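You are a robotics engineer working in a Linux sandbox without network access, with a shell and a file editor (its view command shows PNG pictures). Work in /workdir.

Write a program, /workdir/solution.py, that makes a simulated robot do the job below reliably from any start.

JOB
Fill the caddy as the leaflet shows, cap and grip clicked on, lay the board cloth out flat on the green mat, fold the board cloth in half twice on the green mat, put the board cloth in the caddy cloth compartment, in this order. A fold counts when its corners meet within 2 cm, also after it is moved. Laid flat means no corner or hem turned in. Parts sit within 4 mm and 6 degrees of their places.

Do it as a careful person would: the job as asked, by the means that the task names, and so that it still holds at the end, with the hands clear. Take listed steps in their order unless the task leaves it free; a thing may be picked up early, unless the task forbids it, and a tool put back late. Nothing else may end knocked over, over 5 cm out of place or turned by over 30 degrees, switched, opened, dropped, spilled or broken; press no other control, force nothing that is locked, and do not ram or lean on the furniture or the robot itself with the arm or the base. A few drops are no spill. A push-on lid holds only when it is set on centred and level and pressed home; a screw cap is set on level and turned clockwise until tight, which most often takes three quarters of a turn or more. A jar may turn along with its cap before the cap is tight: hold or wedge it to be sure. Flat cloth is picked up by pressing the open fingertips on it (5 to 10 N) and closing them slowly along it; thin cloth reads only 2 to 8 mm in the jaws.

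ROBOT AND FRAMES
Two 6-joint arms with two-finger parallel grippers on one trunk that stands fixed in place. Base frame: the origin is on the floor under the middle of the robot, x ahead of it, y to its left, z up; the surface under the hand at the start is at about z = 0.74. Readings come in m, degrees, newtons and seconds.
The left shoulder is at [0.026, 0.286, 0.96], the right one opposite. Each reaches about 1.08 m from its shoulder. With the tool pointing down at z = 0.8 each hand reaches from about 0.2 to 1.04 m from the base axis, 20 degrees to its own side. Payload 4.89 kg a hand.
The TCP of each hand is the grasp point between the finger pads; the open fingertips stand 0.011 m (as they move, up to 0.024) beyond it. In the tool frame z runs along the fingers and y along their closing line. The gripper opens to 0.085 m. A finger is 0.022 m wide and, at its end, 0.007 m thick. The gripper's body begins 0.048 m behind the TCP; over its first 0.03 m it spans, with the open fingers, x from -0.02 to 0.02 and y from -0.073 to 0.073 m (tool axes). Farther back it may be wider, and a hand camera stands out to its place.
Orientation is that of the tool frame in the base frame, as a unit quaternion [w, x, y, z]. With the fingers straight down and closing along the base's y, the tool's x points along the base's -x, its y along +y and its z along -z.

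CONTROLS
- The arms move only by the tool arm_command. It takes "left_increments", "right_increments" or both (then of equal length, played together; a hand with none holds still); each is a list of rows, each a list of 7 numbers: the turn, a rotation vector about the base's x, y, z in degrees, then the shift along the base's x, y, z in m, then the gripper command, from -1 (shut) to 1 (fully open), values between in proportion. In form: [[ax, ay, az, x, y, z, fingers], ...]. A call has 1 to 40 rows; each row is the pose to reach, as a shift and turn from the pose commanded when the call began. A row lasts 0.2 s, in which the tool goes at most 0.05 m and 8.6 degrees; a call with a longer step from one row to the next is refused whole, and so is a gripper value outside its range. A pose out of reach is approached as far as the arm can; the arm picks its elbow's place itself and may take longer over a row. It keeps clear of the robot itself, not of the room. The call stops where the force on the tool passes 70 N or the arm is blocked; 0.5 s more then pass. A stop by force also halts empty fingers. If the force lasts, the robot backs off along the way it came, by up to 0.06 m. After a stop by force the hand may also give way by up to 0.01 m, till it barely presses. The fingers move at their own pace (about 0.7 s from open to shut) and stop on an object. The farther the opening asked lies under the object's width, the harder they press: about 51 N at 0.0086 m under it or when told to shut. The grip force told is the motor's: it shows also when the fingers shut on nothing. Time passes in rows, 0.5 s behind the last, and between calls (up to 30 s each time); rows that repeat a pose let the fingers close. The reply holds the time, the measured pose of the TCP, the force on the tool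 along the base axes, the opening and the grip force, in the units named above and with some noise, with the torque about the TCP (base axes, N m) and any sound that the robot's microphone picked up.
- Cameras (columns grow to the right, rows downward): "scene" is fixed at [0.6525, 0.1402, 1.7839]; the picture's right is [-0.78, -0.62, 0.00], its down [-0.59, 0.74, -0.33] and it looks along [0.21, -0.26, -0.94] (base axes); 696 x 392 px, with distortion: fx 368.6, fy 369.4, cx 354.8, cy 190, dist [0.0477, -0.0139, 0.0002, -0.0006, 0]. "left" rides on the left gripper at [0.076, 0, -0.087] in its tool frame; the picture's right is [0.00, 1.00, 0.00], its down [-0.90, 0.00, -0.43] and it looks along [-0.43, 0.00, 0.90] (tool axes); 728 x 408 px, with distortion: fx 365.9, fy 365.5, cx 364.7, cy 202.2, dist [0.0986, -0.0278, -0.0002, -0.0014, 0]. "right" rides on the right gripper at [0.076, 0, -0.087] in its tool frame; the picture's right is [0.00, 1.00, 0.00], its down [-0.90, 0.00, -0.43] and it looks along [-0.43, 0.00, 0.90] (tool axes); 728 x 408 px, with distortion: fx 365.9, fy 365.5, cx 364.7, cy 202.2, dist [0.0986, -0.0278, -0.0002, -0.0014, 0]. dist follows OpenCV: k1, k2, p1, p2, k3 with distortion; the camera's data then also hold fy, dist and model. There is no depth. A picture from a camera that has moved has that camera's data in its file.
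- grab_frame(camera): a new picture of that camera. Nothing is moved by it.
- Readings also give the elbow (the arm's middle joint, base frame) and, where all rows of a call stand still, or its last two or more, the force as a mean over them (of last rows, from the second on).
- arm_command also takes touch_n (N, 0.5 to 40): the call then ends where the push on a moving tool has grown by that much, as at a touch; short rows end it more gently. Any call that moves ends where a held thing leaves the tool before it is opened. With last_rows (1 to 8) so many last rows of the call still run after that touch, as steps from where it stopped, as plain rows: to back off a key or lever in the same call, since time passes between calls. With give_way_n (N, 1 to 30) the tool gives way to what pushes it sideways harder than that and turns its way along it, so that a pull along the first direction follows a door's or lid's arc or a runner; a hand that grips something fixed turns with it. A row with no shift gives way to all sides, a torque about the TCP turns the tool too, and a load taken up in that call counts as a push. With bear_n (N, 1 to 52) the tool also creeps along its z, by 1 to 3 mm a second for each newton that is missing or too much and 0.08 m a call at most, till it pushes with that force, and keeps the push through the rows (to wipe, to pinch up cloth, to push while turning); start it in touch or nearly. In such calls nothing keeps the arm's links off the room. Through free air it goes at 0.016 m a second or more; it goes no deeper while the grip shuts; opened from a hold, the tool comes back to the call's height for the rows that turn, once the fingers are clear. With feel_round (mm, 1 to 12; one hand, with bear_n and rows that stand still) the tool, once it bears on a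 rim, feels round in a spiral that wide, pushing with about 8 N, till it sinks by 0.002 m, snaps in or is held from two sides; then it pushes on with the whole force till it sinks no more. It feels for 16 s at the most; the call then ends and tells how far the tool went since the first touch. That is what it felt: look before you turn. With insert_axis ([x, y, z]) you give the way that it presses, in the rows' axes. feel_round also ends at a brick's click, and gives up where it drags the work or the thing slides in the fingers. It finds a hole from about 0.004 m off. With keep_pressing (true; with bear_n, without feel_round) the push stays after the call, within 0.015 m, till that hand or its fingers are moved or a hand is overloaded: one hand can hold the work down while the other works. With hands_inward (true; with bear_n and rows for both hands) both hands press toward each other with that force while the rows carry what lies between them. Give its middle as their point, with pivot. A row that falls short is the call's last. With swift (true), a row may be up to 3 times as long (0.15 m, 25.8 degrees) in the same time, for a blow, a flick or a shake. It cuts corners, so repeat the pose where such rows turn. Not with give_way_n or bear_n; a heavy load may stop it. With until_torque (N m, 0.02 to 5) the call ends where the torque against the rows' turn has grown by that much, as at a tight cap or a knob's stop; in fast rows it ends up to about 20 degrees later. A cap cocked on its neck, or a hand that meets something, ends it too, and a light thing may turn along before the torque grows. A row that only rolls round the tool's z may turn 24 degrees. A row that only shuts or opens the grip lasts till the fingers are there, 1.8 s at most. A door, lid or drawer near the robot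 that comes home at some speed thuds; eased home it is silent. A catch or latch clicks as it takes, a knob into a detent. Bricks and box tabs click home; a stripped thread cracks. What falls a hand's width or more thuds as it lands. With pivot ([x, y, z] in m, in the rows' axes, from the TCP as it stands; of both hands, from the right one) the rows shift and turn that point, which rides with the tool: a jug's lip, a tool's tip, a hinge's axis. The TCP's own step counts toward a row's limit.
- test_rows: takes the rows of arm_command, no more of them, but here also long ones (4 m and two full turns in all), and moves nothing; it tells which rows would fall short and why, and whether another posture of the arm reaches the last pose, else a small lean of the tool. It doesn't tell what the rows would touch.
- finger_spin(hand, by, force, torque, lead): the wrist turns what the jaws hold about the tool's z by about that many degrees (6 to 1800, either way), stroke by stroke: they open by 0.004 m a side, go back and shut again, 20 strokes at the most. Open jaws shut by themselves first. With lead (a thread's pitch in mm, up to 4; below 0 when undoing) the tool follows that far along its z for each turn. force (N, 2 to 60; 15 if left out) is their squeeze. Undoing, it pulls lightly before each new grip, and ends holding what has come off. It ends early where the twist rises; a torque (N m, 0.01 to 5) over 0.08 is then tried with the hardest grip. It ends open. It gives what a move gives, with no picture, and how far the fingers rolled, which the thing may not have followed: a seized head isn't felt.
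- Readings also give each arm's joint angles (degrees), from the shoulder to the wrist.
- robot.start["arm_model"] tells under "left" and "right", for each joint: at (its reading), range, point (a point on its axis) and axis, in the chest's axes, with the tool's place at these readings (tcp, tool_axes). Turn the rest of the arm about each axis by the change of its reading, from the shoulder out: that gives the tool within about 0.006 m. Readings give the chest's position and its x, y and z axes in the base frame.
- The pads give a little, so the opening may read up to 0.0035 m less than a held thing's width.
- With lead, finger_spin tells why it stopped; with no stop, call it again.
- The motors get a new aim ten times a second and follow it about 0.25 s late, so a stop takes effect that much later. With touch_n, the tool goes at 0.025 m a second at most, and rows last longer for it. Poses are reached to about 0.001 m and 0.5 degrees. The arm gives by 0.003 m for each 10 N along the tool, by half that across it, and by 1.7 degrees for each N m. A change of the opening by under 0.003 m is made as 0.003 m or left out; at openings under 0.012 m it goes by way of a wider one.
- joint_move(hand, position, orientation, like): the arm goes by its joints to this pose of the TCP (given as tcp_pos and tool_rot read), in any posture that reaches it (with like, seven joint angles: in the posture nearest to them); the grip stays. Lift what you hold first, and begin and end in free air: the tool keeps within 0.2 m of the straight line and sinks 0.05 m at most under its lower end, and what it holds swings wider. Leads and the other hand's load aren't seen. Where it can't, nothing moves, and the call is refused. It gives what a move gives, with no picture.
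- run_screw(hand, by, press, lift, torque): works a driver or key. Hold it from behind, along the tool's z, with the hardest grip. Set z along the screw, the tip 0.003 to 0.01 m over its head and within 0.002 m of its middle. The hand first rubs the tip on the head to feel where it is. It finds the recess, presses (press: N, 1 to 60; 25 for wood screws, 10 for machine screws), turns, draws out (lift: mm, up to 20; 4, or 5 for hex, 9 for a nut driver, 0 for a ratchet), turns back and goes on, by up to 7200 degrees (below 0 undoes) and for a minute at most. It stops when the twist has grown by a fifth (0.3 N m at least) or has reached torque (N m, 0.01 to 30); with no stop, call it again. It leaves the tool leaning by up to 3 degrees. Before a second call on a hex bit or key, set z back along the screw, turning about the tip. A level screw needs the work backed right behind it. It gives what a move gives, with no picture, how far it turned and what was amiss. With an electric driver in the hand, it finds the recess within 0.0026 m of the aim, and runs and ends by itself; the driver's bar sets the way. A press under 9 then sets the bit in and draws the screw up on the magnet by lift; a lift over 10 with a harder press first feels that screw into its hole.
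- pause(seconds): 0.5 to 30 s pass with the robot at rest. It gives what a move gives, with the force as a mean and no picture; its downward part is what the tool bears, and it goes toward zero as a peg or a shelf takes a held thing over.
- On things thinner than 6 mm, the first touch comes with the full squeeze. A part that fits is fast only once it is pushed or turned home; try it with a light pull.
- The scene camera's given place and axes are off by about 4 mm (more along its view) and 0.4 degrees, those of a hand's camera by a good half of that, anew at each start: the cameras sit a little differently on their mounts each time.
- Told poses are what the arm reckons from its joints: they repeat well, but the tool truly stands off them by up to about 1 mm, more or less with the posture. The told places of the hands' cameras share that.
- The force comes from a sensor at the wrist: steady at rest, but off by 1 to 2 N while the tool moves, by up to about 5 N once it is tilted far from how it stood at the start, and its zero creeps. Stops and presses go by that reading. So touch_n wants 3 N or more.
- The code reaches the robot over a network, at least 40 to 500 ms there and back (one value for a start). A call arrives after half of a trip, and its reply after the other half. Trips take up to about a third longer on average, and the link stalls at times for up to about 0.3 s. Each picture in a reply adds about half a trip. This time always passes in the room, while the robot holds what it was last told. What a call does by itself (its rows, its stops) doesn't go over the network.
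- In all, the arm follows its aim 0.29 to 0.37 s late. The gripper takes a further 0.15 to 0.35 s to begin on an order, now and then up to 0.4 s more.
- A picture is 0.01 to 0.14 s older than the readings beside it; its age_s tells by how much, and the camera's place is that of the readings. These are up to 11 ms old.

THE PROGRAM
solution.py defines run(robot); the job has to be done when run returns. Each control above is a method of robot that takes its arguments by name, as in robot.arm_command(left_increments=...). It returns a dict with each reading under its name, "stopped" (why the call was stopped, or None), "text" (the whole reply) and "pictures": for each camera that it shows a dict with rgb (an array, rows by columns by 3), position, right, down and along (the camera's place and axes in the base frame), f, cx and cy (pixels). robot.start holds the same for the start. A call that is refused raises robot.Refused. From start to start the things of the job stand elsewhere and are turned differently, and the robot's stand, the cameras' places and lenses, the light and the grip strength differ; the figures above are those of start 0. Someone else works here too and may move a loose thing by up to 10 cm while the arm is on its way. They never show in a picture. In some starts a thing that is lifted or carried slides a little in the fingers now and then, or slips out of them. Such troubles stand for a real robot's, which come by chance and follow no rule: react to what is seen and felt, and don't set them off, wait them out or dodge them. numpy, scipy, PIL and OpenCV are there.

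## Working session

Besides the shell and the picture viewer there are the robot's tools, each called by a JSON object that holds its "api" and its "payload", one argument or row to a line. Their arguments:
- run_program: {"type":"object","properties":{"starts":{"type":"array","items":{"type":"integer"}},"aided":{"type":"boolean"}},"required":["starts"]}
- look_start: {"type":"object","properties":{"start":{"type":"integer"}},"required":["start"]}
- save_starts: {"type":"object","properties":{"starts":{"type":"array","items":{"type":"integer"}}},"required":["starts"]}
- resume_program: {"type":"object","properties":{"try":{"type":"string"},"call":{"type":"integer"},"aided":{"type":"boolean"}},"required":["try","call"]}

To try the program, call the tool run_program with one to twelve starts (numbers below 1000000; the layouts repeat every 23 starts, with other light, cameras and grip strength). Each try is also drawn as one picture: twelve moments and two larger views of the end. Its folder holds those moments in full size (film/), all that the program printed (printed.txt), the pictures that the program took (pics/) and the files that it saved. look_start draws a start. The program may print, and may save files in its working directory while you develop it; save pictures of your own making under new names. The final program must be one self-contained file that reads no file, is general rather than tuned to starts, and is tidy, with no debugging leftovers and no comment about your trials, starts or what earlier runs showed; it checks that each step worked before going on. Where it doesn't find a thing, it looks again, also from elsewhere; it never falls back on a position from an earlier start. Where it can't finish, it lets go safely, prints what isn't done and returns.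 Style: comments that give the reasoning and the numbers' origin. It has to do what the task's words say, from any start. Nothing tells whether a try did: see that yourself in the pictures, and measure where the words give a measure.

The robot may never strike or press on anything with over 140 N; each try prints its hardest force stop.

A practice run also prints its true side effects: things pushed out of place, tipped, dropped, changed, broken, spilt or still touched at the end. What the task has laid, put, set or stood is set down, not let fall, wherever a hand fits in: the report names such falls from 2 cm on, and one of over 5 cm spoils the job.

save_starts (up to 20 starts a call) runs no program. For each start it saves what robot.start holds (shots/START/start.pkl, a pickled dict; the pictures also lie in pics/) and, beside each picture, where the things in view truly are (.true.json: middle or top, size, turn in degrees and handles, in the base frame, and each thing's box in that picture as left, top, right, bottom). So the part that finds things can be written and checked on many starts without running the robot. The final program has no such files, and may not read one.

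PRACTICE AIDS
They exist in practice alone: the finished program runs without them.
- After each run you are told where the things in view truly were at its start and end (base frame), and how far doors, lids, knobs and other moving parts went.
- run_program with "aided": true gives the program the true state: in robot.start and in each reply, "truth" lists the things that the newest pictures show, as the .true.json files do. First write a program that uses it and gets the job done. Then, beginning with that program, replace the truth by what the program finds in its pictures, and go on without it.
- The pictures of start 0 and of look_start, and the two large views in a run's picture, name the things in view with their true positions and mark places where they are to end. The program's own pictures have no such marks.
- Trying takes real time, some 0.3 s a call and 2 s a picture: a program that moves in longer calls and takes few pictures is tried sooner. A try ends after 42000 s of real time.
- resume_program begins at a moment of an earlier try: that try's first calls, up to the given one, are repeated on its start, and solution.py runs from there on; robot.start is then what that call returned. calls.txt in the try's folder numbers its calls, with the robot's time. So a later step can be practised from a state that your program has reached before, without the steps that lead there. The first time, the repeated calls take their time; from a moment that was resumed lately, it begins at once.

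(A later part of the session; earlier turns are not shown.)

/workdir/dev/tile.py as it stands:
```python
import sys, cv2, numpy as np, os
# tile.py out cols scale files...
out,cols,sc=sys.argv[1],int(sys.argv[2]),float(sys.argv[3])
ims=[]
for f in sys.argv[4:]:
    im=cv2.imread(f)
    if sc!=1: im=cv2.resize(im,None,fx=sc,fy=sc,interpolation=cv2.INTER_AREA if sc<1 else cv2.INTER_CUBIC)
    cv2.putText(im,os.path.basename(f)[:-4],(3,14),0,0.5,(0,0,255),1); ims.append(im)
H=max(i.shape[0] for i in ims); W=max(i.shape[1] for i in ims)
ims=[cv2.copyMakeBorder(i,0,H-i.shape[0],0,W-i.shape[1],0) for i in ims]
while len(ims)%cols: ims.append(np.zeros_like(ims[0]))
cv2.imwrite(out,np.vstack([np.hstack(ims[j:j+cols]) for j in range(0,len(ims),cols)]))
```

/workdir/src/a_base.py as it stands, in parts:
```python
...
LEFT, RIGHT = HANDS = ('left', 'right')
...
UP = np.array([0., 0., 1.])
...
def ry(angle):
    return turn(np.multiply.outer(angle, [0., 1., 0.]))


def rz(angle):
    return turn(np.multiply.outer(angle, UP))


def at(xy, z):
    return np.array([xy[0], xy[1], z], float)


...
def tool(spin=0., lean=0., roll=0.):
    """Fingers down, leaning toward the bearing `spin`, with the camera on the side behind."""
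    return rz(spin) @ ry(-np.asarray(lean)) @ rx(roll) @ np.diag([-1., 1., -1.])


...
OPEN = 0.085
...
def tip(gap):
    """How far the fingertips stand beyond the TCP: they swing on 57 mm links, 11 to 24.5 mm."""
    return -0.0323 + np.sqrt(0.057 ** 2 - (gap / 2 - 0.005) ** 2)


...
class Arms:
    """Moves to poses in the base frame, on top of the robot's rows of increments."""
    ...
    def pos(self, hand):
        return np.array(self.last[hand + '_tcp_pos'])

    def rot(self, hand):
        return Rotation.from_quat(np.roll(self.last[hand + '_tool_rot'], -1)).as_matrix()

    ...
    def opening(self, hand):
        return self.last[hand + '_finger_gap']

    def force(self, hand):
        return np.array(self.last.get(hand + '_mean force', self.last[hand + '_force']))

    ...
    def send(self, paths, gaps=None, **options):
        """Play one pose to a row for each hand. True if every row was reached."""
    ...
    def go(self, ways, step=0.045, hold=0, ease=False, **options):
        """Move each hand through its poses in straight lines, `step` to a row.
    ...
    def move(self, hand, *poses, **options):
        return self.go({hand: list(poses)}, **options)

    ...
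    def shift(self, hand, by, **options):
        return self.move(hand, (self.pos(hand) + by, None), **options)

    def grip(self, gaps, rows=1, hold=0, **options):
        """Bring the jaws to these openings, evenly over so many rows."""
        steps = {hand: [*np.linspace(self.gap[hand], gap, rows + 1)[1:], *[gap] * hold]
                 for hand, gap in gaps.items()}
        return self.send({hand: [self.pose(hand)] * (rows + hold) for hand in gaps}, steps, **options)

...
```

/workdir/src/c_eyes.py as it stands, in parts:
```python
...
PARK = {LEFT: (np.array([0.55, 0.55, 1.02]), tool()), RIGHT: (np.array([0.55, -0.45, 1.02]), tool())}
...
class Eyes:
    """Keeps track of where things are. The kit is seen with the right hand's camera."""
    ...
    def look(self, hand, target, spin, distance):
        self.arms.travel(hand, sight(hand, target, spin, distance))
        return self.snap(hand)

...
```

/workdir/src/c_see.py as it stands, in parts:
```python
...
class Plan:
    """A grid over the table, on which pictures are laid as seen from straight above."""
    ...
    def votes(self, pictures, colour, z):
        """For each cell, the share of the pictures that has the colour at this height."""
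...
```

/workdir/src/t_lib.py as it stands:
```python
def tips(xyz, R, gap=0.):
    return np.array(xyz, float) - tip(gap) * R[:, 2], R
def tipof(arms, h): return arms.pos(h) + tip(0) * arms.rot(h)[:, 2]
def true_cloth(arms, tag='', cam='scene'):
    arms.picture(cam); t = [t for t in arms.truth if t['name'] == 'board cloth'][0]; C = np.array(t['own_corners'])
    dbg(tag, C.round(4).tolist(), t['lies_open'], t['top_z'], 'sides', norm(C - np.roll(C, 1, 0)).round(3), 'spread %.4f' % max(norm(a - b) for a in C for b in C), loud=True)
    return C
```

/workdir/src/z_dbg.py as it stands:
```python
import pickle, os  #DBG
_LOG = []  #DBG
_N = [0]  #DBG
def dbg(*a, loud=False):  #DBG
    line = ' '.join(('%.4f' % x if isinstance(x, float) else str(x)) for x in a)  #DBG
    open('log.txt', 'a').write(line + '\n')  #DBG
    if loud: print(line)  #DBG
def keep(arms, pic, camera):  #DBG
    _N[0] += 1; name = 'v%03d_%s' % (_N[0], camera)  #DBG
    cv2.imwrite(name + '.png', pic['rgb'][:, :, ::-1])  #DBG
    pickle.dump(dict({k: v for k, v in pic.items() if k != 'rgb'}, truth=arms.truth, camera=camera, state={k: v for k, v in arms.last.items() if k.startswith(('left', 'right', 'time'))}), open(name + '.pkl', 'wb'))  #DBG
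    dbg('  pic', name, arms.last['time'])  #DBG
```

```bash
cd /workdir && cat >> src/t_lib.py <<'EOF'
def orange_outline(eyes, hand, c, dist=0.3, spin=-90, half=0.22):
    eyes.arms.gap[hand] = OPEN
    P = eyes.look(hand, at(c, 0.74), spin, dist); plan = Plan(np.array(c[:2]) - half, np.array(c[:2]) + half, 0.001)
    m = plan.votes([P], 'orange', 0.745) > 0.5
    cs = max(cv2.findContours(np.uint8(m), cv2.RETR_EXTERNAL, cv2.CHAIN_APPROX_NONE)[0], key=cv2.contourArea)[:, 0]
    return plan.xy[cs[:, 1], cs[:, 0]]
def drag(arms, pts, Rs, by, force, gap=0., step=0.008):
    for h in pts: arms.gap[h] = gap
    arms.go({h: [tips(at(pts[h], 0.83), Rs[h], gap), tips(at(pts[h], 0.765), Rs[h], gap)] for h in pts})
    for h in pts: arms.move(h, tips(at(pts[h], 0.735), Rs[h], gap), touch_n=4)
    p0 = {h: tipof(arms, h) for h in pts}
    arms.go({h: (arms.pos(h) + by[h], None) for h in pts}, step=step, hold=2, bear_n=force, insert_axis=[0, 0, -1])
    print('dragged', [(h, (tipof(arms, h) - p0[h]).round(4).tolist(), arms.force(h).tolist()) for h in pts], arms.last['time'])
    arms.go({h: (arms.pos(h) + [0, 0, 0.08], None) for h in pts})
EOF
cat > src/t_drag.py <<'EOF'
def run(robot):
    arms = Arms(robot); eyes = Eyes(arms)
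    C = true_cloth(arms, 'start')
    P = orange_outline(eyes, LEFT, [0.75, 0.01]); y = (P[:, 1].max() + P[:, 1].min()) / 2; x = P[abs(P[:, 1] - y) < 0.03, 0].min(); print(x, y, P.min(0), P.max(0))
    R = tool(0); arms.move(LEFT, ([0.7, 0.05, 0.9], R))
    drag(arms, {LEFT: [x + 0.014, y]}, {LEFT: R}, {LEFT: np.array([0, -0.03, 0])}, 7, 0.06, 0.005)
    C = true_cloth(arms, 'along spine')
    drag(arms, {LEFT: [x + 0.014, y - 0.03]}, {LEFT: R}, {LEFT: np.array([-0.03, 0, 0])}, 7, 0.06, 0.005)
    C = true_cloth(arms, 'across spine')
    P = orange_outline(eyes, LEFT, [0.73, 0.01]); y = (P[:, 1].max() + P[:, 1].min()) / 2; x = P[abs(P[:, 1] - y) < 0.05, 0].max(); print(x, y, P.min(0), P.max(0))
    R = tool(0, 10); arms.move(LEFT, ([0.8, 0.0, 0.9], R))
    drag(arms, {LEFT: [x + 0.02, y]}, {LEFT: R}, {LEFT: np.array([-0.06, 0, 0])}, 4, 0.085, 0.005)
    C = true_cloth(arms, 'bulldozed', LEFT)
    P = orange_outline(eyes, LEFT, [0.7, 0.01]); print(P.min(0), P.max(0))
EOF
dev/build.sh a_base.py z_dbg.py b_things.py c_see.py c_eyes.py t_lib.py t_drag.py
```

```text
965 ../solution.py
```

{"api": "resume_program", "payload": {
  "try": "034_start9",
  "call": 106,
  "aided": true
}}

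```text
start 9: the program ran to its end; ended at 369 s after 24 calls; force stops 0; side effects: none; picture: runs/046_start9/film.png
truly, at the start (base frame, m): kit caddy middle [0.881, -0.304, 0.758], turned -89.0 degrees; kit pen middle [0.945, -0.528, 0.812], turned -90.0 degrees; kit pen middle [0.945, -0.436, 0.812], turned -90.0 degrees; kit pen middle [0.945, -0.574, 0.812], turned -90.0 degrees; kit pen middle [0.945, -0.482, 0.812], turned -90.0 degrees; cleaner bottle middle [0.956, -0.623, 0.798], turned 35.0 degrees; eraser pad middle [0.653, -0.49, 0.751], turned -156.0 degrees; spray cap middle [1.027, -0.49, 0.755], turned 69.0 degrees; eraser grip middle [0.789, -0.506, 0.751], turned -138.0 degrees; board cloth middle [0.882, 0.263, 0.758], its own corners [[0.772, 0.229, 0.742], [0.879, 0.228, 0.741], [0.927, 0.386, 0.745], [0.921, 0.161, 0.743]], 30% lying open; green mat top [0.835, 0.008, 0.742], turned -90.0 degrees; caddy cloth compartment top [0.829, -0.305, 0.744], turned -89.0 degrees
truly, at the end (base frame, m): kit caddy middle [0.757, -0.299, 0.758], turned -92.0 degrees; kit pen middle [0.945, -0.528, 0.812], turned -90.0 degrees; kit pen middle [0.945, -0.436, 0.812], turned -90.0 degrees; kit pen middle [0.945, -0.574, 0.812], turned -90.0 degrees; kit pen middle [0.945, -0.482, 0.812], turned -90.0 degrees; cleaner bottle middle [0.956, -0.623, 0.798], turned 35.0 degrees; eraser pad middle [0.653, -0.49, 0.751], turned -156.0 degrees; spray cap middle [1.027, -0.49, 0.755], turned 69.0 degrees; eraser grip middle [0.789, -0.506, 0.751], turned -138.0 degrees; board cloth middle [0.726, 0.013, 0.753], its own corners [[0.795, 0.075, 0.757], [0.776, 0.077, 0.743], [0.765, 0.088, 0.743], [0.784, 0.072, 0.776]], 22%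 lying open; green mat top [0.835, 0.008, 0.742], turned -90.0 degrees; caddy cloth compartment top [0.705, -0.298, 0.744], turned -92.0 degrees
start [[0.827, 0.093, 0.744], [0.825, 0.087, 0.743], [0.814, 0.092, 0.743], [0.812, 0.09, 0.749]] 0.2800 0.7580 sides [0.016 0.006 0.012 0.007] spread 0.0161
0.6650000000000001 0.022000000000000214 [ 0.664 -0.054] [0.827 0.098]
dragged [('left', [0.0014, -0.0281, -0.0013], [-0.73, 4.85, 6.02])] 332.1
along spine [[0.821, 0.088, 0.744], [0.822, 0.086, 0.743], [0.812, 0.092, 0.743], [0.807, 0.082, 0.75]] 0.2700 0.7570 sides [0.016 0.002 0.012 0.013] spread 0.0170
dragged [('left', [-0.0281, -0.0003, -0.0027], [4.52, -0.54, 7.04])] 341.4
across spine [[0.813, 0.08, 0.745], [0.814, 0.084, 0.743], [0.804, 0.091, 0.743], [0.798, 0.076, 0.75]] 0.2800 0.7590 sides [0.016 0.005 0.012 0.018] spread 0.0192
0.8130000000000003 0.013500000000000206 [ 0.656 -0.066] [0.813 0.093]
dragged [('left', [-0.06, 0.0004, 0.0001], [2.39, 1.09, 2.78])] 361.1
bulldozed [[0.794, 0.075, 0.757], [0.776, 0.077, 0.743], [0.765, 0.088, 0.743], [0.784, 0.072, 0.776]] 0.2200 0.7830 sides [0.022 0.023 0.016 0.041] spread 0.0413
[ 0.654 -0.071] [0.795 0.095]
```

```bash
cd /workdir && ls runs/046_start9 && python3 dev/tile.py dev/a.png 2 1 runs/046_start9/v*_left.png
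```

```text
calls.txt
film
film.png
log.txt
pics
printed.txt
solution.py
v001_scene.pkl
v001_scene.png
v002_left.pkl
v002_left.png
v003_scene.pkl
v003_scene.png
v004_scene.pkl
v004_scene.png
v005_left.pkl
v005_left.png
v006_left.pkl
v006_left.png
v007_left.pkl
v007_left.png
```

View /workdir/dev/a.png

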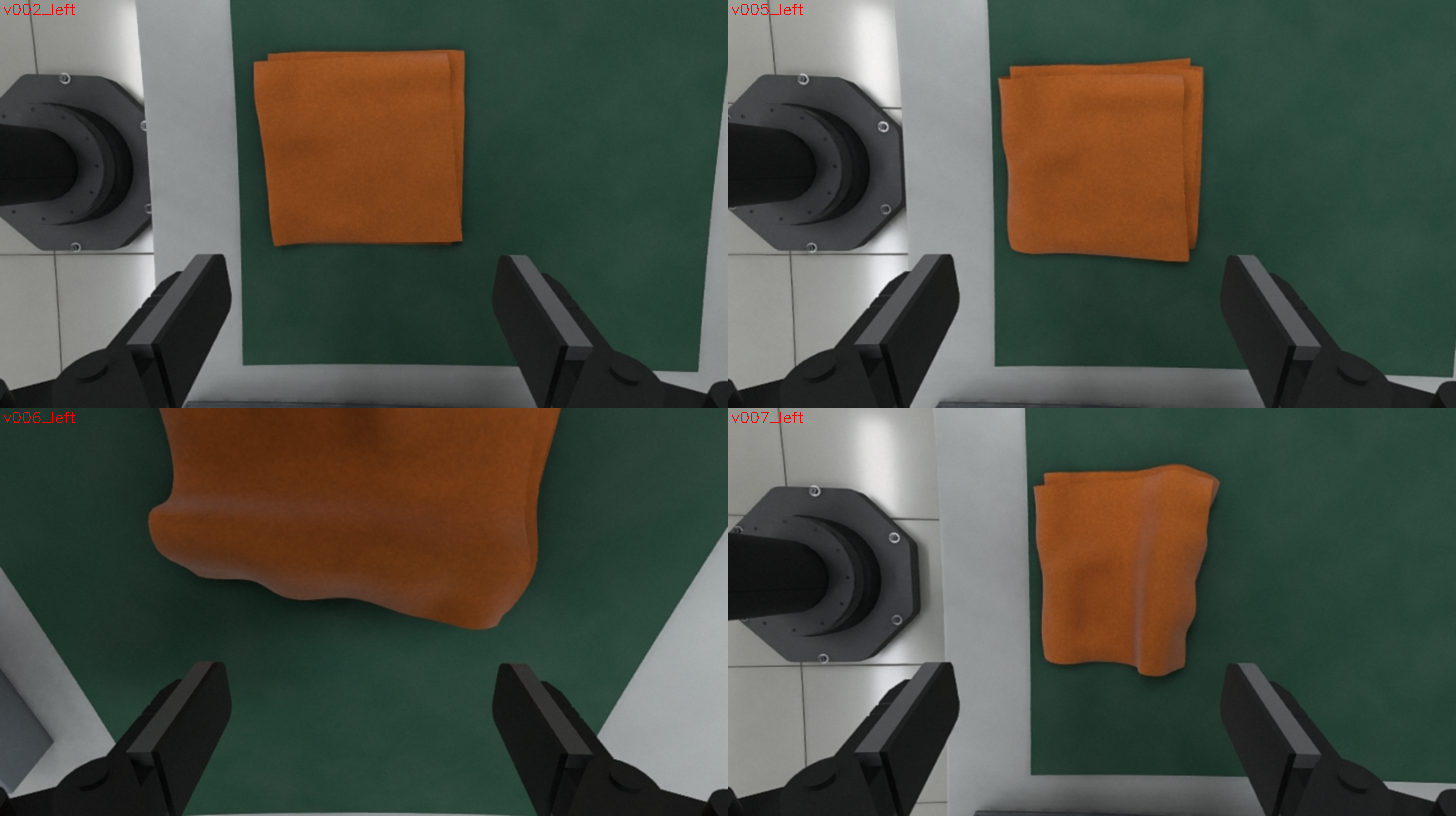

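```bash
cd /workdir && cat > src/t_drag.py <<'EOF'
def run(robot):
    arms = Arms(robot); eyes = Eyes(arms)
    C = true_cloth(arms, 'start'); x, y = 0.665, 0.022
    R = tool(0); arms.move(LEFT, ([0.7, 0.05, 0.9], R))
    for force, dx, by in ((6, 0.016, [0, -0.02, 0]), (15, 0.016, [0, 0.02, 0]), (3, 0.016, [0, -0.02, 0]), (30, 0.016, [0, 0.02, 0]), (6, 0.12, [0.02, 0, 0]), (15, 0.12, [-0.02, 0, 0])):
        drag(arms, {LEFT: [x + dx, y]}, {LEFT: R}, {LEFT: np.array(by)}, force, 0., 0.004)
        C0, C = C, true_cloth(arms, 'F %d' % force, LEFT); print(((C - C0) * 1000).round().tolist())
EOF
dev/build.sh a_base.py z_dbg.py b_things.py c_see.py c_eyes.py t_lib.py t_drag.py
```

```text
958 ../solution.py
```

{"api": "resume_program", "payload": {
  "try": "034_start9",
  "call": 106,
  "aided": true
}}

```text
start 9: the program ran to its end; ended at 372 s after 32 calls; force stops 0; side effects: none; picture: runs/047_start9/film.png
truly, at the start (base frame, m): kit caddy middle [0.881, -0.304, 0.758], turned -89.0 degrees; kit pen middle [0.945, -0.528, 0.812], turned -90.0 degrees; kit pen middle [0.945, -0.436, 0.812], turned -90.0 degrees; kit pen middle [0.945, -0.574, 0.812], turned -90.0 degrees; kit pen middle [0.945, -0.482, 0.812], turned -90.0 degrees; cleaner bottle middle [0.956, -0.623, 0.798], turned 35.0 degrees; eraser pad middle [0.653, -0.49, 0.751], turned -156.0 degrees; spray cap middle [1.027, -0.49, 0.755], turned 69.0 degrees; eraser grip middle [0.789, -0.506, 0.751], turned -138.0 degrees; board cloth middle [0.882, 0.263, 0.758], its own corners [[0.772, 0.229, 0.742], [0.879, 0.228, 0.741], [0.927, 0.386, 0.745], [0.921, 0.161, 0.743]], 30% lying open; green mat top [0.835, 0.008, 0.742], turned -90.0 degrees; caddy cloth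 compartment top [0.829, -0.305, 0.744], turned -89.0 degrees
truly, at the end (base frame, m): kit caddy middle [0.757, -0.299, 0.758], turned -92.0 degrees; kit pen middle [0.945, -0.528, 0.812], turned -90.0 degrees; kit pen middle [0.945, -0.436, 0.812], turned -90.0 degrees; kit pen middle [0.945, -0.574, 0.812], turned -90.0 degrees; kit pen middle [0.945, -0.482, 0.812], turned -90.0 degrees; cleaner bottle middle [0.956, -0.623, 0.798], turned 35.0 degrees; eraser pad middle [0.653, -0.49, 0.751], turned -156.0 degrees; spray cap middle [1.027, -0.49, 0.755], turned 69.0 degrees; eraser grip middle [0.789, -0.506, 0.751], turned -138.0 degrees; board cloth middle [0.753, 0.022, 0.746], its own corners [[0.833, 0.09, 0.744], [0.836, 0.086, 0.743], [0.813, 0.092, 0.743], [0.81, 0.089, 0.749]], 28% lying open; green mat top [0.835, 0.008, 0.742], turned -90.0 degrees; caddy cloth compartment top [0.705, -0.298, 0.744], turned -92.0 degrees
start [[0.827, 0.093, 0.744], [0.825, 0.087, 0.743], [0.814, 0.092, 0.743], [0.812, 0.09, 0.749]] 0.2800 0.7580 sides [0.016 0.006 0.012 0.007] spread 0.0161
dragged [('left', [0.0002, -0.0178, -0.0008], [-0.42, 4.22, 7.03])] 325.1
F 6 [[0.824, 0.092, 0.744], [0.824, 0.086, 0.743], [0.813, 0.092, 0.743], [0.805, 0.086, 0.749]] 0.2600 0.7580 sides [0.021 0.006 0.013 0.012] spread 0.0205
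[[-3.0, -1.0, 0.0], [-1.0, -1.0, 0.0], [-1.0, 0.0, 0.0], [-7.0, -4.0, 0.0]]
dragged [('left', [0.0008, 0.0171, -0.0006], [-0.12, -7.19, 14.66])] 333.9
F 15 [[0.827, 0.091, 0.744], [0.826, 0.086, 0.743], [0.813, 0.092, 0.743], [0.809, 0.089, 0.749]] 0.2700 0.7630 sides [0.019 0.005 0.014 0.008] spread 0.0188
[[3.0, -1.0, 0.0], [2.0, 0.0, 0.0], [0.0, 0.0, 0.0], [4.0, 3.0, 0.0]]
dragged [('left', [-0.0007, -0.0191, -0.0005], [-0.26, 2.53, 3.3])] 342.8
F 3 [[0.825, 0.091, 0.744], [0.826, 0.086, 0.743], [0.813, 0.092, 0.743], [0.803, 0.086, 0.749]] 0.2700 0.7580 sides [0.023 0.005 0.014 0.013] spread 0.0238
[[-2.0, 0.0, 0.0], [0.0, 0.0, 0.0], [0.0, 0.0, 0.0], [-6.0, -3.0, 0.0]]
dragged [('left', [0.0024, 0.014, -0.001], [-1.62, -12.94, 29.76])] 351.4
F 30 [[0.829, 0.091, 0.744], [0.829, 0.087, 0.743], [0.813, 0.092, 0.743], [0.808, 0.088, 0.749]] 0.2700 0.7600 sides [0.022 0.004 0.017 0.009] spread 0.0219
[[4.0, 0.0, 0.0], [3.0, 1.0, 0.0], [0.0, 0.0, 0.0], [5.0, 2.0, 0.0]]
dragged [('left', [0.0187, -0.0011, -0.0003], [-4.05, -0.06, 6.93])] 360.9
F 6 [[0.841, 0.09, 0.743], [0.836, 0.086, 0.743], [0.813, 0.092, 0.743], [0.824, 0.089, 0.749]] 0.2700 0.7600 sides [0.018 0.006 0.024 0.013] spread 0.0281
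[[12.0, -1.0, -1.0], [7.0, -1.0, 0.0], [0.0, 0.0, 0.0], [16.0, 1.0, 0.0]]
dragged [('left', [-0.0154, -0.0002, -0.001], [7.12, -0.52, 15.11])] 370.0
F 15 [[0.833, 0.09, 0.744], [0.836, 0.086, 0.743], [0.813, 0.092, 0.743], [0.81, 0.089, 0.749]] 0.2800 0.7590 sides [0.024 0.005 0.024 0.007] spread 0.0269
[[-8.0, 0.0, 1.0], [0.0, 0.0, 0.0], [0.0, 0.0, 0.0], [-14.0, 0.0, 0.0]]
```

```bash
cd /workdir && ls runs/031_start9/v_*png runs/033_start9/v_*png runs/034_start9/v_*png | tr '\n' ' '; python3 dev/tile.py dev/a.png 2 1 runs/031_start9/v_*pinched.png runs/031_start9/v_02_hang.png runs/031_start9/v_*fold2.png runs/033_start9/v_*pinched.png  runs/033_start9/v_*fold2.png runs/034_start9/v_*regrip.png
```

```text
runs/031_start9/v_00_pinched.png runs/031_start9/v_01_hang.png runs/031_start9/v_02_fold2.png runs/031_start9/v_03_spine.png runs/031_start9/v_04_hang.png runs/031_start9/v_05_stowed.png runs/033_start9/v_00_lip.png runs/033_start9/v_01_tent.png runs/033_start9/v_02_pinched.png runs/033_start9/v_03_fold2.png runs/033_start9/v_04_spine.png runs/033_start9/v_05_stowed.png runs/034_start9/v_00_pinched.png runs/034_start9/v_01_regrip.png runs/034_start9/v_02_fold2.png runs/034_start9/v_03_spine.png runs/034_start9/v_04_over.png runs/034_start9/v_05_faces.png runs/034_start9/v_06_stowed.png [ WARN:0@0.011] global loadsave.cpp:275 findDecoder imread_('runs/031_start9/v_02_hang.png'): can't open/read file: check file path/integrity
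Traceback (most recent call last):
  File "/workdir/dev/tile.py", line 9, in <module>
    H=max(i.shape[0] for i in ims); W=max(i.shape[1] for i in ims)
  File "/workdir/dev/tile.py", line 9, in <genexpr>
    H=max(i.shape[0] for i in ims); W=max(i.shape[1] for i in ims)
          ^^^^^^^
AttributeError: 'NoneType' object has no attribute 'shape'
```

View /workdir/dev/a.png

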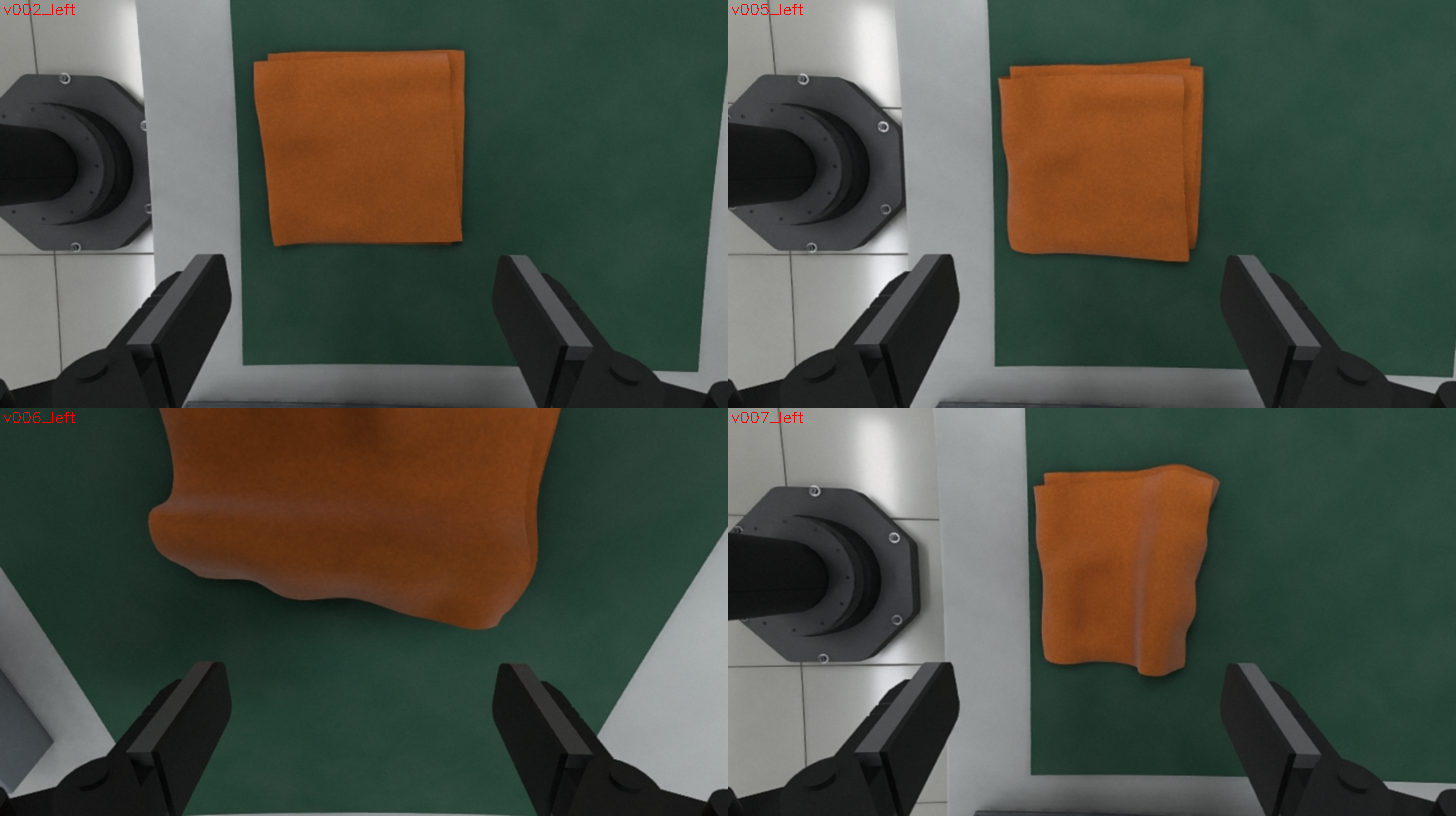

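```bash
cd /workdir && python3 dev/tile.py dev/a.png 2 0.9 runs/031_start9/v_00_pinched.png runs/031_start9/v_01_hang.png runs/031_start9/v_02_fold2.png runs/033_start9/v_02_pinched.png  runs/033_start9/v_03_fold2.png runs/034_start9/v_01_regrip.png
```

```text
(no output)
```

View /workdir/dev/a.png

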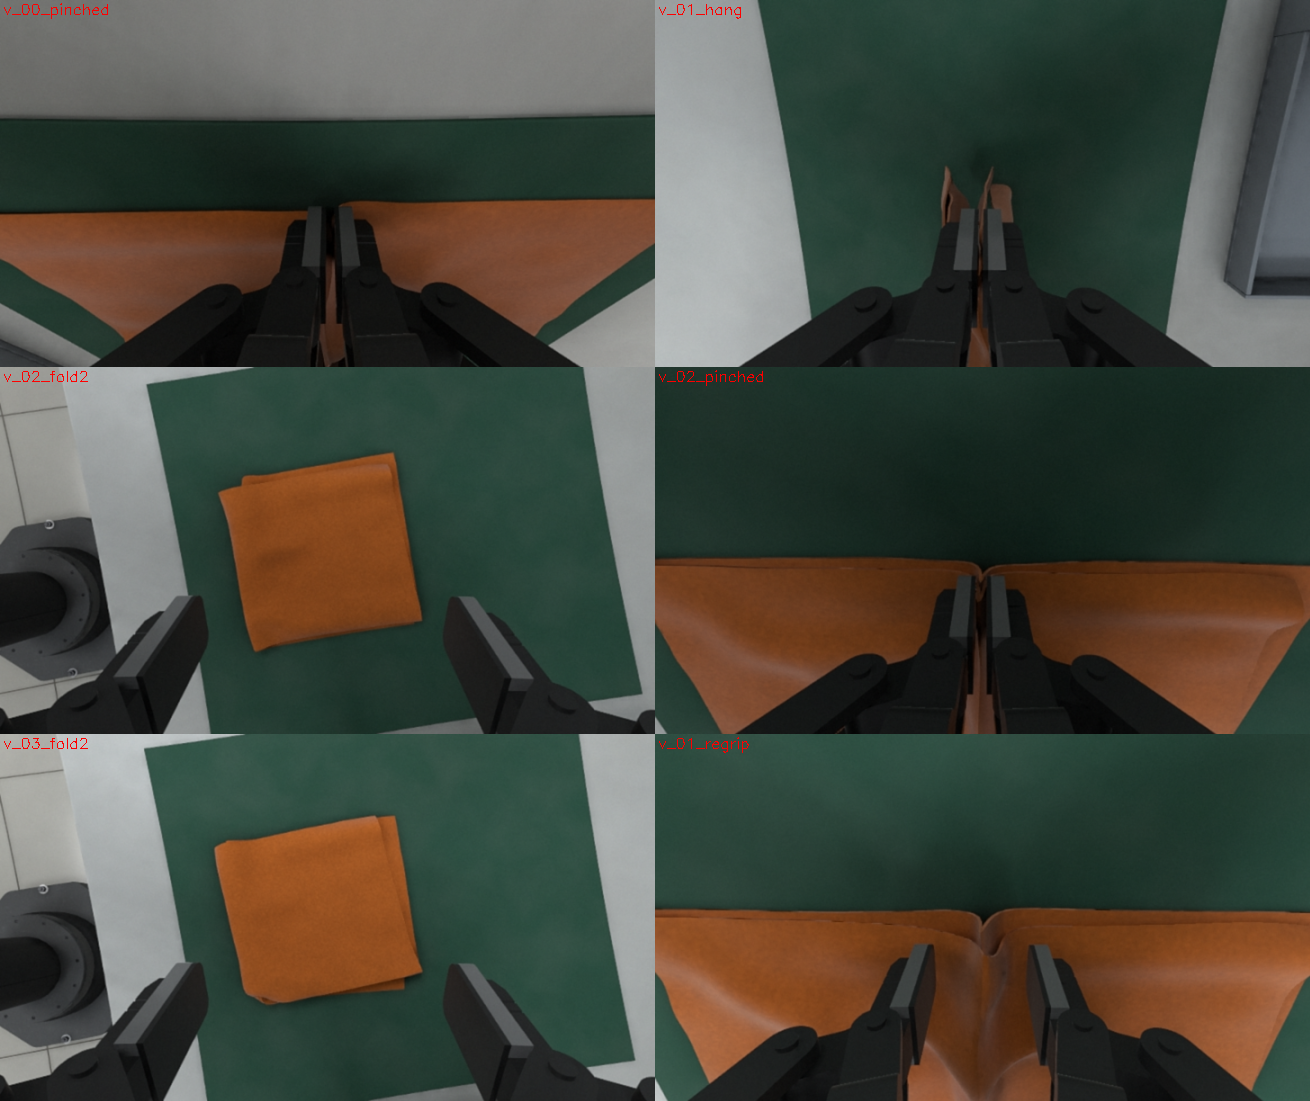

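```bash
cd /workdir && cat >> src/t_lib.py <<'EOF'
class Pair:
    """Both hands as one rigid body, about the middle between their fingertips."""
    def __init__(s, arms, R0=None):
        s.arms = arms; T = {h: tipof(arms, h) for h in HANDS}; s.m = (T[LEFT] + T[RIGHT]) / 2
        s.T = {h: T[h] - s.m for h in HANDS}; s.R = R0 or {h: arms.rot(h) for h in HANDS}
    def pose(s, h, x, y, z, tilt=0, spin=0):
        M = ry(-tilt) @ rz(spin); return tips(np.array([x, y, z]) + M @ s.T[h], M @ s.R[h])
    def go(s, stops, **kw): return s.arms.go({h: [s.pose(h, *q) for q in stops] for h in HANDS}, **kw)
def release(arms, by, gap, n=5, hands=HANDS):
    arms.send({h: [(arms.pos(h) + np.array(by) * min(k, n) / n, arms.rot(h)) for k in range(1, n + 3)] for h in hands}, {h: [gap * min(k, n) / n for k in range(1, n + 3)] for h in hands})
def edge(R, gap, xy, z):
    s = np.sign(-R[2, 0]) if abs(R[2, 0]) > 0.02 else 0
    return (at(xy, z) - tip(gap) * R[:, 2] - s * 0.011 * R[:, 0], R)
def init(robot):
    arms = Arms(robot)
    for h in HANDS: arms.gap[h] = arms.opening(h) if arms.opening(h) > 0.012 else 0
    return arms, Eyes(arms)
EOF
cat > src/t_f.py <<'EOF'
def run(robot):
    arms, eyes = init(robot)
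    C = true_cloth(arms, 'start'); P = Pair(arms); y = P.m[1]; print(P.m, P.T)
    P.go([(0.595, y, 0.90, -10)], step=0.03, hold=2, ease=True); true_cloth(arms, 'over')
    P.go([(0.595, y, 0.885, -10), (0.655, y, 0.83, -15), (0.725, y, 0.77, -15), (0.748, y, 0.752, -15)], step=0.015, hold=1); true_cloth(arms, 'down')
    release(arms, [0.018, 0, 0], 0.04)
    arms.go({h: (arms.pos(h) + [0.0, 0, 0.1], None) for h in HANDS}); C = true_cloth(arms, 'fold1')
    arms.move(RIGHT, PARK[RIGHT]); O = orange_outline(eyes, LEFT, [0.7, y], 0.36); print(O.min(0), O.max(0))
EOF
dev/build.sh a_base.py z_dbg.py b_things.py c_see.py c_eyes.py t_lib.py t_f.py
```

```text
976 ../solution.py
```

{"api": "resume_program", "payload": {
  "try": "016_start9",
  "call": 67,
  "aided": true
}}

```text
start 9: the program ran to its end; ended at 214 s after 11 calls; force stops 0; side effects: none; picture: runs/048_start9/film.png
truly, at the start (base frame, m): kit caddy middle [0.881, -0.304, 0.758], turned -89.0 degrees; kit pen middle [0.945, -0.528, 0.812], turned -90.0 degrees; kit pen middle [0.945, -0.436, 0.812], turned -90.0 degrees; kit pen middle [0.945, -0.574, 0.812], turned -90.0 degrees; kit pen middle [0.945, -0.482, 0.812], turned -90.0 degrees; cleaner bottle middle [0.956, -0.623, 0.798], turned 35.0 degrees; eraser pad middle [0.653, -0.49, 0.751], turned -156.0 degrees; spray cap middle [1.027, -0.49, 0.755], turned 69.0 degrees; eraser grip middle [0.789, -0.506, 0.751], turned -138.0 degrees; board cloth middle [0.882, 0.263, 0.758], its own corners [[0.772, 0.229, 0.742], [0.879, 0.228, 0.741], [0.927, 0.386, 0.745], [0.921, 0.161, 0.743]], 30% lying open; green mat top [0.835, 0.008, 0.742], turned -90.0 degrees; caddy cloth compartment top [0.829, -0.305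, 0.744], turned -89.0 degrees
truly, at the end (base frame, m): kit caddy middle [0.881, -0.304, 0.758], turned -89.0 degrees; kit pen middle [0.945, -0.528, 0.812], turned -90.0 degrees; kit pen middle [0.945, -0.436, 0.812], turned -90.0 degrees; kit pen middle [0.945, -0.574, 0.812], turned -90.0 degrees; kit pen middle [0.945, -0.482, 0.812], turned -90.0 degrees; cleaner bottle middle [0.956, -0.623, 0.798], turned 35.0 degrees; eraser pad middle [0.653, -0.49, 0.751], turned -156.0 degrees; spray cap middle [1.027, -0.49, 0.755], turned 69.0 degrees; eraser grip middle [0.789, -0.506, 0.751], turned -138.0 degrees; board cloth middle [0.687, 0.014, 0.744], its own corners [[0.617, -0.138, 0.747], [0.617, 0.16, 0.742], [0.624, 0.168, 0.741], [0.619, -0.13, 0.744]], 54% lying open; green mat top [0.835, 0.008, 0.742], turned -90.0 degrees; caddy cloth compartment top [0.829, -0.305, 0.744], turned -89.0 degrees
start [[0.863, -0.137, 0.761], [0.862, 0.161, 0.764], [0.866, 0.167, 0.767], [0.867, -0.13, 0.772]] 0.0800 0.9120 sides [0.014 0.298 0.008 0.297] spread 0.3041
[0.8693 0.0131 0.896 ] {'left': array([ 0.0001,  0.1273, -0.0001]), 'right': array([-0.0001, -0.1273,  0.0001])}
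over [[0.584, -0.137, 0.765], [0.586, 0.161, 0.769], [0.589, 0.168, 0.771], [0.588, -0.129, 0.774]] 0.0900 0.9150 sides [0.013 0.298 0.008 0.297] spread 0.3051
down [[0.614, -0.138, 0.747], [0.617, 0.161, 0.742], [0.624, 0.169, 0.741], [0.617, -0.129, 0.744]] 0.5000 0.7670 sides [0.01  0.299 0.011 0.298] spread 0.3072
fold1 [[0.617, -0.138, 0.747], [0.617, 0.16, 0.742], [0.624, 0.168, 0.741], [0.619, -0.13, 0.744]] 0.5400 0.7580 sides [0.009 0.298 0.011 0.298] spread 0.3061
[ 0.612  -0.1349] [0.762  0.1621]
```

```bash
cd /workdir && tail -3 runs/048_start9/calls.txt | cut -c1-150 && cat > src/t_f.py <<'EOF'
def run(robot):
    arms, eyes = init(robot)
    C = true_cloth(arms, 'start'); y = C[:, 1].mean(); xh = C[:, 0].mean(); xc = 0.762; G = 0.04
    RL, RR = tool(180, 8), tool(0, 20); pts = {LEFT: [xc - 0.004, y], RIGHT: [xh + 0.009, y]}; Rs = {LEFT: RL, RIGHT: RR}
    arms.gap[LEFT] = arms.gap[RIGHT] = G
    arms.move(LEFT, ([0.8, 0.1, 0.9], tool(-120, 0)), ([0.78, 0.02, 0.85], RL))
    arms.go({LEFT: [edge(RL, G, pts[LEFT], 0.80), edge(RL, G, pts[LEFT], 0.77), edge(RL, G, pts[LEFT], 0.757)], RIGHT: [([0.55, -0.2, 0.9], RR), edge(RR, G, [xh - 0.03, y], 0.79), edge(RR, G, pts[RIGHT], 0.757)]})
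    print(arms.last['text'][:600])
    for h in HANDS: arms.move(h, edge(Rs[h], G, pts[h], 0.735), touch_n=4)
    arms.grip({h: 0 for h in HANDS}, rows=5, hold=2, bear_n=8, insert_axis=[0, 0, -1]); print([arms.opening(h) for h in HANDS])
    true_cloth(arms, 'pinched', RIGHT); P = Pair(arms); m = P.m; print(m, P.T)
    P.go([(m[0], y, 0.90)], step=0.02, hold=2); true_cloth(arms, 'hang', RIGHT)
    P.go([(m[0] + (0.62 - m[0]) * t, y, 0.90, 0, 90 * t) for t in np.linspace(0, 1, 7)[1:]], hold=2); true_cloth(arms, 'turned')
    P.go([(x, y, z, t, 90) for x, z, t in [(0.605, 0.90, -10), (0.605, 0.88, -10), (0.662, 0.83, -15), (0.732, 0.772, -15), (0.755, 0.756, -15)]], step=0.015, hold=1); true_cloth(arms, 'down')
    release(arms, [0.018, 0, 0], 0.04)
    arms.go({h: (arms.pos(h) + [0.0, 0, 0.1], None) for h in HANDS}); C = true_cloth(arms, 'fold2')
    arms.move(RIGHT, PARK[RIGHT]); O = orange_outline(eyes, LEFT, [0.7, y], 0.3); print(O.min(0), O.max(0))
EOF
dev/build.sh a_base.py z_dbg.py b_things.py c_see.py c_eyes.py t_lib.py t_f.py
```

```text
76 208.9 s arm_command
77 212.7 s arm_command
78 213.2 s grab_frame
985 ../solution.py
```

{"api": "resume_program", "payload": {
  "try": "048_start9",
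  "call": 78,
  "aided": true
}}

```text
start 9: the program ran to its end; ended at 264 s after 19 calls; force stops 0; side effects: none; picture: runs/049_start9/film.png
truly, at the start (base frame, m): kit caddy middle [0.881, -0.304, 0.758], turned -89.0 degrees; kit pen middle [0.945, -0.528, 0.812], turned -90.0 degrees; kit pen middle [0.945, -0.436, 0.812], turned -90.0 degrees; kit pen middle [0.945, -0.574, 0.812], turned -90.0 degrees; kit pen middle [0.945, -0.482, 0.812], turned -90.0 degrees; cleaner bottle middle [0.956, -0.623, 0.798], turned 35.0 degrees; eraser pad middle [0.653, -0.49, 0.751], turned -156.0 degrees; spray cap middle [1.027, -0.49, 0.755], turned 69.0 degrees; eraser grip middle [0.789, -0.506, 0.751], turned -138.0 degrees; board cloth middle [0.882, 0.263, 0.758], its own corners [[0.772, 0.229, 0.742], [0.879, 0.228, 0.741], [0.927, 0.386, 0.745], [0.921, 0.161, 0.743]], 30% lying open; green mat top [0.835, 0.008, 0.742], turned -90.0 degrees; caddy cloth compartment top [0.829, -0.305, 0.744], turned -89.0 degrees
truly, at the end (base frame, m): kit caddy middle [0.881, -0.304, 0.758], turned -89.0 degrees; kit pen middle [0.945, -0.528, 0.812], turned -90.0 degrees; kit pen middle [0.945, -0.436, 0.812], turned -90.0 degrees; kit pen middle [0.945, -0.574, 0.812], turned -90.0 degrees; kit pen middle [0.945, -0.482, 0.812], turned -90.0 degrees; cleaner bottle middle [0.956, -0.623, 0.798], turned 35.0 degrees; eraser pad middle [0.653, -0.49, 0.751], turned -156.0 degrees; spray cap middle [1.027, -0.49, 0.755], turned 69.0 degrees; eraser grip middle [0.789, -0.506, 0.751], turned -138.0 degrees; board cloth middle [0.682, 0.044, 0.758], its own corners [[0.624, -0.05, 0.741], [0.621, -0.05, 0.742], [0.665, 0.077,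 0.745], [0.664, 0.008, 0.744]], 29% lying open; green mat top [0.835, 0.008, 0.742], turned -90.0 degrees; caddy cloth compartment top [0.829, -0.305, 0.744], turned -89.0 degrees
start [[0.617, -0.138, 0.747], [0.617, 0.16, 0.742], [0.624, 0.168, 0.741], [0.619, -0.13, 0.744]] 0.5400 0.7580 sides [0.009 0.298 0.011 0.298] spread 0.3061
time: 224.7
left_tcp_pos: [0.7501, 0.0147, 0.7809]
left_tool_rot: [0.0, 0.997, -0.002, -0.072]
left_force: [0.1, 0.1, 0.3]
left_wrist_torque: [-0.04, 0.03, 0.0]
left_finger_gap: 0.04
left_grasp_force: 0.1
left_joint angles: [19.9, 57.8, 0.0, 55.1, 105.1, 87.2, -160.5]
left_elbow: [0.396, 0.291, 1.1857]
right_tcp_pos: [0.631, 0.0157, 0.7828]
right_tool_rot: [0.173, 0.002, 0.985, 0.0]
right_force: [-1.0, -0.6, 1.1]
right_wrist_torque: [0.13, -0.11, 0.01]
right_finger_gap: 0.04
right_grasp_force: 0.1
right_joint angles: [29.9, 42.3, 0.0, 96.2, 155.9, 99.8, 28.6]
right_elbow: [0.304, -0.2711, 1.27
[0.002, 0.002]
pinched [[0.618, -0.12, 0.747], [0.624, 0.146, 0.742], [0.631, 0.164, 0.741], [0.62, -0.121, 0.746]] 0.4800 0.7610 sides [0.002 0.266 0.019 0.285] spread 0.2853
[0.6937 0.0149 0.7445] {'left': array([ 0.054 , -0.0006, -0.001 ]), 'right': array([-0.054 ,  0.0006,  0.001 ])}
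hang [[0.62, 0.014, 0.76], [0.63, 0.029, 0.761], [0.665, 0.077, 0.743], [0.674, -0.031, 0.744]] 0.1700 0.9090 sides [0.072 0.018 0.062 0.108] spread 0.1084
turned [[0.617, -0.056, 0.763], [0.613, -0.053, 0.765], [0.665, 0.076, 0.743], [0.676, 0.007, 0.743]] 0.1400 0.9130 sides [0.089 0.005 0.141 0.07 ] spread 0.1419
down [[0.623, -0.049, 0.741], [0.621, -0.049, 0.742], [0.665, 0.078, 0.745], [0.666, 0.007, 0.744]] 0.2700 0.8050 sides [0.071 0.002 0.134 0.071] spread 0.1344
fold2 [[0.624, -0.05, 0.741], [0.621, -0.05, 0.742], [0.665, 0.077, 0.745], [0.664, 0.008, 0.744]] 0.2900 0.8010 sides [0.071 0.003 0.134 0.069] spread 0.1344
[ 0.602 -0.06 ] [0.769 0.138]
```

```bash
cd /workdir && cat > src/t_f.py <<'EOF'
def run(robot):
    arms, eyes = init(robot); L, Rr = HANDS
    C = true_cloth(arms, 'start'); y = C[:, 1].mean(); xb = C[:2, 0].mean(); xt = C[2:, 0].mean(); xc = 0.686
    G = {L: 0.05, Rr: 0.036}; RL, RR = tool(180, -5), tool(0, 25); arms.gap.update(G)
    arms.move(L, ([0.8, 0.1, 0.9], tool(-120, 0)), ([0.83, 0.02, 0.85], RL))
    arms.go({L: [edge(RL, G[L], [xt - 0.014, y], 0.79), edge(RL, G[L], [xt - 0.014, y], 0.753)], Rr: [([0.6, -0.2, 0.9], RR), edge(RR, G[Rr], [xb - 0.2, y], 0.78)]})
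    arms.move(L, edge(RL, G[L], [xt - 0.014, y], 0.735), touch_n=3)
    arms.shift(L, [xb - 0.017 - xt, 0, 0], step=0.003, hold=1, bear_n=5, insert_axis=[0, 0, -1])
    arms.move(L, (arms.pos(L) + [0, 0, 0.012], None), edge(RL, G[L], [xb - 0.010, y], 0.755), hold=1); true_cloth(arms, 'back', L)
    arms.move(L, edge(RL, G[L], [xb - 0.010, y], 0.735), touch_n=4)
    arms.move(Rr, edge(RR, G[Rr], [xc + 0.004, y], 0.76)); arms.move(Rr, edge(RR, G[Rr], [xc + 0.004, y], 0.735), touch_n=4)
    arms.grip({h: 0 for h in HANDS}, rows=6, hold=2, bear_n=8, insert_axis=[0, 0, -1]); print([arms.opening(h) for h in HANDS])
    true_cloth(arms, 'pinched', L); P = Pair(arms); m = P.m; print(m, P.T)
    P.T[L] += [0, 0, 0.004]; P.T[Rr] -= [0, 0, 0.004]
    P.go([(m[0], y, 0.90)], step=0.02, hold=2); true_cloth(arms, 'hang', L)
    P.go([(m[0] + (0.88 - m[0]) * t, y, 0.90, 15 * t, 90 * t) for t in np.linspace(0, 1, 7)[1:]], hold=2); true_cloth(arms, 'turned')
    P.go([(x, y, z, t, 90) for x, z, t in [(0.90, 0.875, 20), (0.885, 0.865, 20), (0.84, 0.856, 20), (0.79, 0.82, 30), (0.745, 0.777, 40), (0.715, 0.76, 45)]], step=0.015, hold=1); true_cloth(arms, 'down')
    arms.grip({h: 0.025 for h in HANDS}, rows=2)
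    arms.go({h: [(arms.pos(h) - 0.04 * (ry(-45) @ -UP), None), (arms.pos(h) + [-0.03, 0, 0.12], None)] for h in HANDS}); C = true_cloth(arms, 'fold2')
    arms.move(RIGHT, PARK[RIGHT]); O = orange_outline(eyes, LEFT, [0.77, y], 0.3); print(O.min(0), O.max(0))
EOF
dev/build.sh a_base.py z_dbg.py b_things.py c_see.py c_eyes.py t_lib.py t_f.py
```

```text
988 ../solution.py
```

{"api": "resume_program", "payload": {
  "try": "033_start9",
  "call": 79,
  "aided": true
}}

```text
start 9: the program ran to its end; ended at 295 s after 25 calls; force stops 0; side effects: none; picture: runs/050_start9/film.png
truly, at the start (base frame, m): kit caddy middle [0.881, -0.304, 0.758], turned -89.0 degrees; kit pen middle [0.945, -0.528, 0.812], turned -90.0 degrees; kit pen middle [0.945, -0.436, 0.812], turned -90.0 degrees; kit pen middle [0.945, -0.574, 0.812], turned -90.0 degrees; kit pen middle [0.945, -0.482, 0.812], turned -90.0 degrees; cleaner bottle middle [0.956, -0.623, 0.798], turned 35.0 degrees; eraser pad middle [0.653, -0.49, 0.751], turned -156.0 degrees; spray cap middle [1.027, -0.49, 0.755], turned 69.0 degrees; eraser grip middle [0.789, -0.506, 0.751], turned -138.0 degrees; board cloth middle [0.882, 0.263, 0.758], its own corners [[0.772, 0.229, 0.742], [0.879, 0.228, 0.741], [0.927, 0.386, 0.745], [0.921, 0.161, 0.743]], 30% lying open; green mat top [0.835, 0.008, 0.742], turned -90.0 degrees; caddy cloth compartment top [0.829, -0.305, 0.744], turned -89.0 degrees
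truly, at the end (base frame, m): kit caddy middle [0.757, -0.299, 0.758], turned -92.0 degrees; kit pen middle [0.945, -0.528, 0.812], turned -90.0 degrees; kit pen middle [0.945, -0.436, 0.812], turned -90.0 degrees; kit pen middle [0.945, -0.574, 0.812], turned -90.0 degrees; kit pen middle [0.945, -0.482, 0.812], turned -90.0 degrees; cleaner bottle middle [0.956, -0.623, 0.798], turned 35.0 degrees; eraser pad middle [0.653, -0.49, 0.751], turned -156.0 degrees; spray cap middle [1.027, -0.49, 0.755], turned 69.0 degrees; eraser grip middle [0.789, -0.506, 0.751], turned -138.0 degrees; board cloth middle [0.773, 0.015, 0.746], its own corners [[0.845, 0.091, 0.744], [0.843, 0.085, 0.743], [0.823, 0.096, 0.743], [0.831, 0.088, 0.748]], 27% lying open; green mat top [0.835, 0.008, 0.742], turned -90.0 degrees; caddy cloth compartment top [0.705, -0.298, 0.744], turned -92.0 degrees
start [[0.835, -0.137, 0.743], [0.833, 0.161, 0.743], [0.831, 0.167, 0.747], [0.831, -0.13, 0.745]] 0.5200 0.7510 sides [0.008 0.298 0.007 0.297] spread 0.3041
back [[0.835, -0.137, 0.743], [0.833, 0.161, 0.744], [0.831, 0.162, 0.747], [0.829, -0.126, 0.745]] 0.5200 0.7570 sides [0.013 0.298 0.004 0.288] spread 0.2991
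[0.002, 0.0028]
pinched [[0.836, -0.118, 0.743], [0.839, 0.143, 0.744], [0.837, 0.147, 0.745], [0.831, -0.109, 0.745]] 0.4600 0.7770 sides [0.01  0.261 0.005 0.256] spread 0.2650
[0.768  0.0152 0.7447] {'left': array([ 0.0678, -0.0009, -0.0018]), 'right': array([-0.0678,  0.0009,  0.0018])}
hang [[0.842, -0.004, 0.766], [0.838, 0.034, 0.767], [0.852, 0.04, 0.787], [0.837, -0.003, 0.785]] 0.0900 0.9260 sides [0.02  0.038 0.025 0.046] spread 0.0498
turned [[0.903, 0.091, 0.773], [0.869, 0.086, 0.771], [0.861, 0.097, 0.787], [0.901, 0.083, 0.789]] 0.0800 0.9290 sides [0.018 0.034 0.021 0.042] spread 0.0447
down [[0.845, 0.091, 0.744], [0.843, 0.085, 0.743], [0.823, 0.096, 0.743], [0.83, 0.088, 0.748]] 0.2600 0.7800 sides [0.016 0.006 0.023 0.012] spread 0.0228
fold2 [[0.845, 0.091, 0.744], [0.843, 0.085, 0.743], [0.823, 0.096, 0.743], [0.831, 0.088, 0.748]] 0.2700 0.7650 sides [0.015 0.006 0.023 0.012] spread 0.0228
[ 0.681  -0.0637] [0.855  0.0983]
```

```bash
cd /workdir && python3 dev/tile.py dev/a.png 2 0.9 runs/050_start9/v*_left.png
```

```text
(no output)
```

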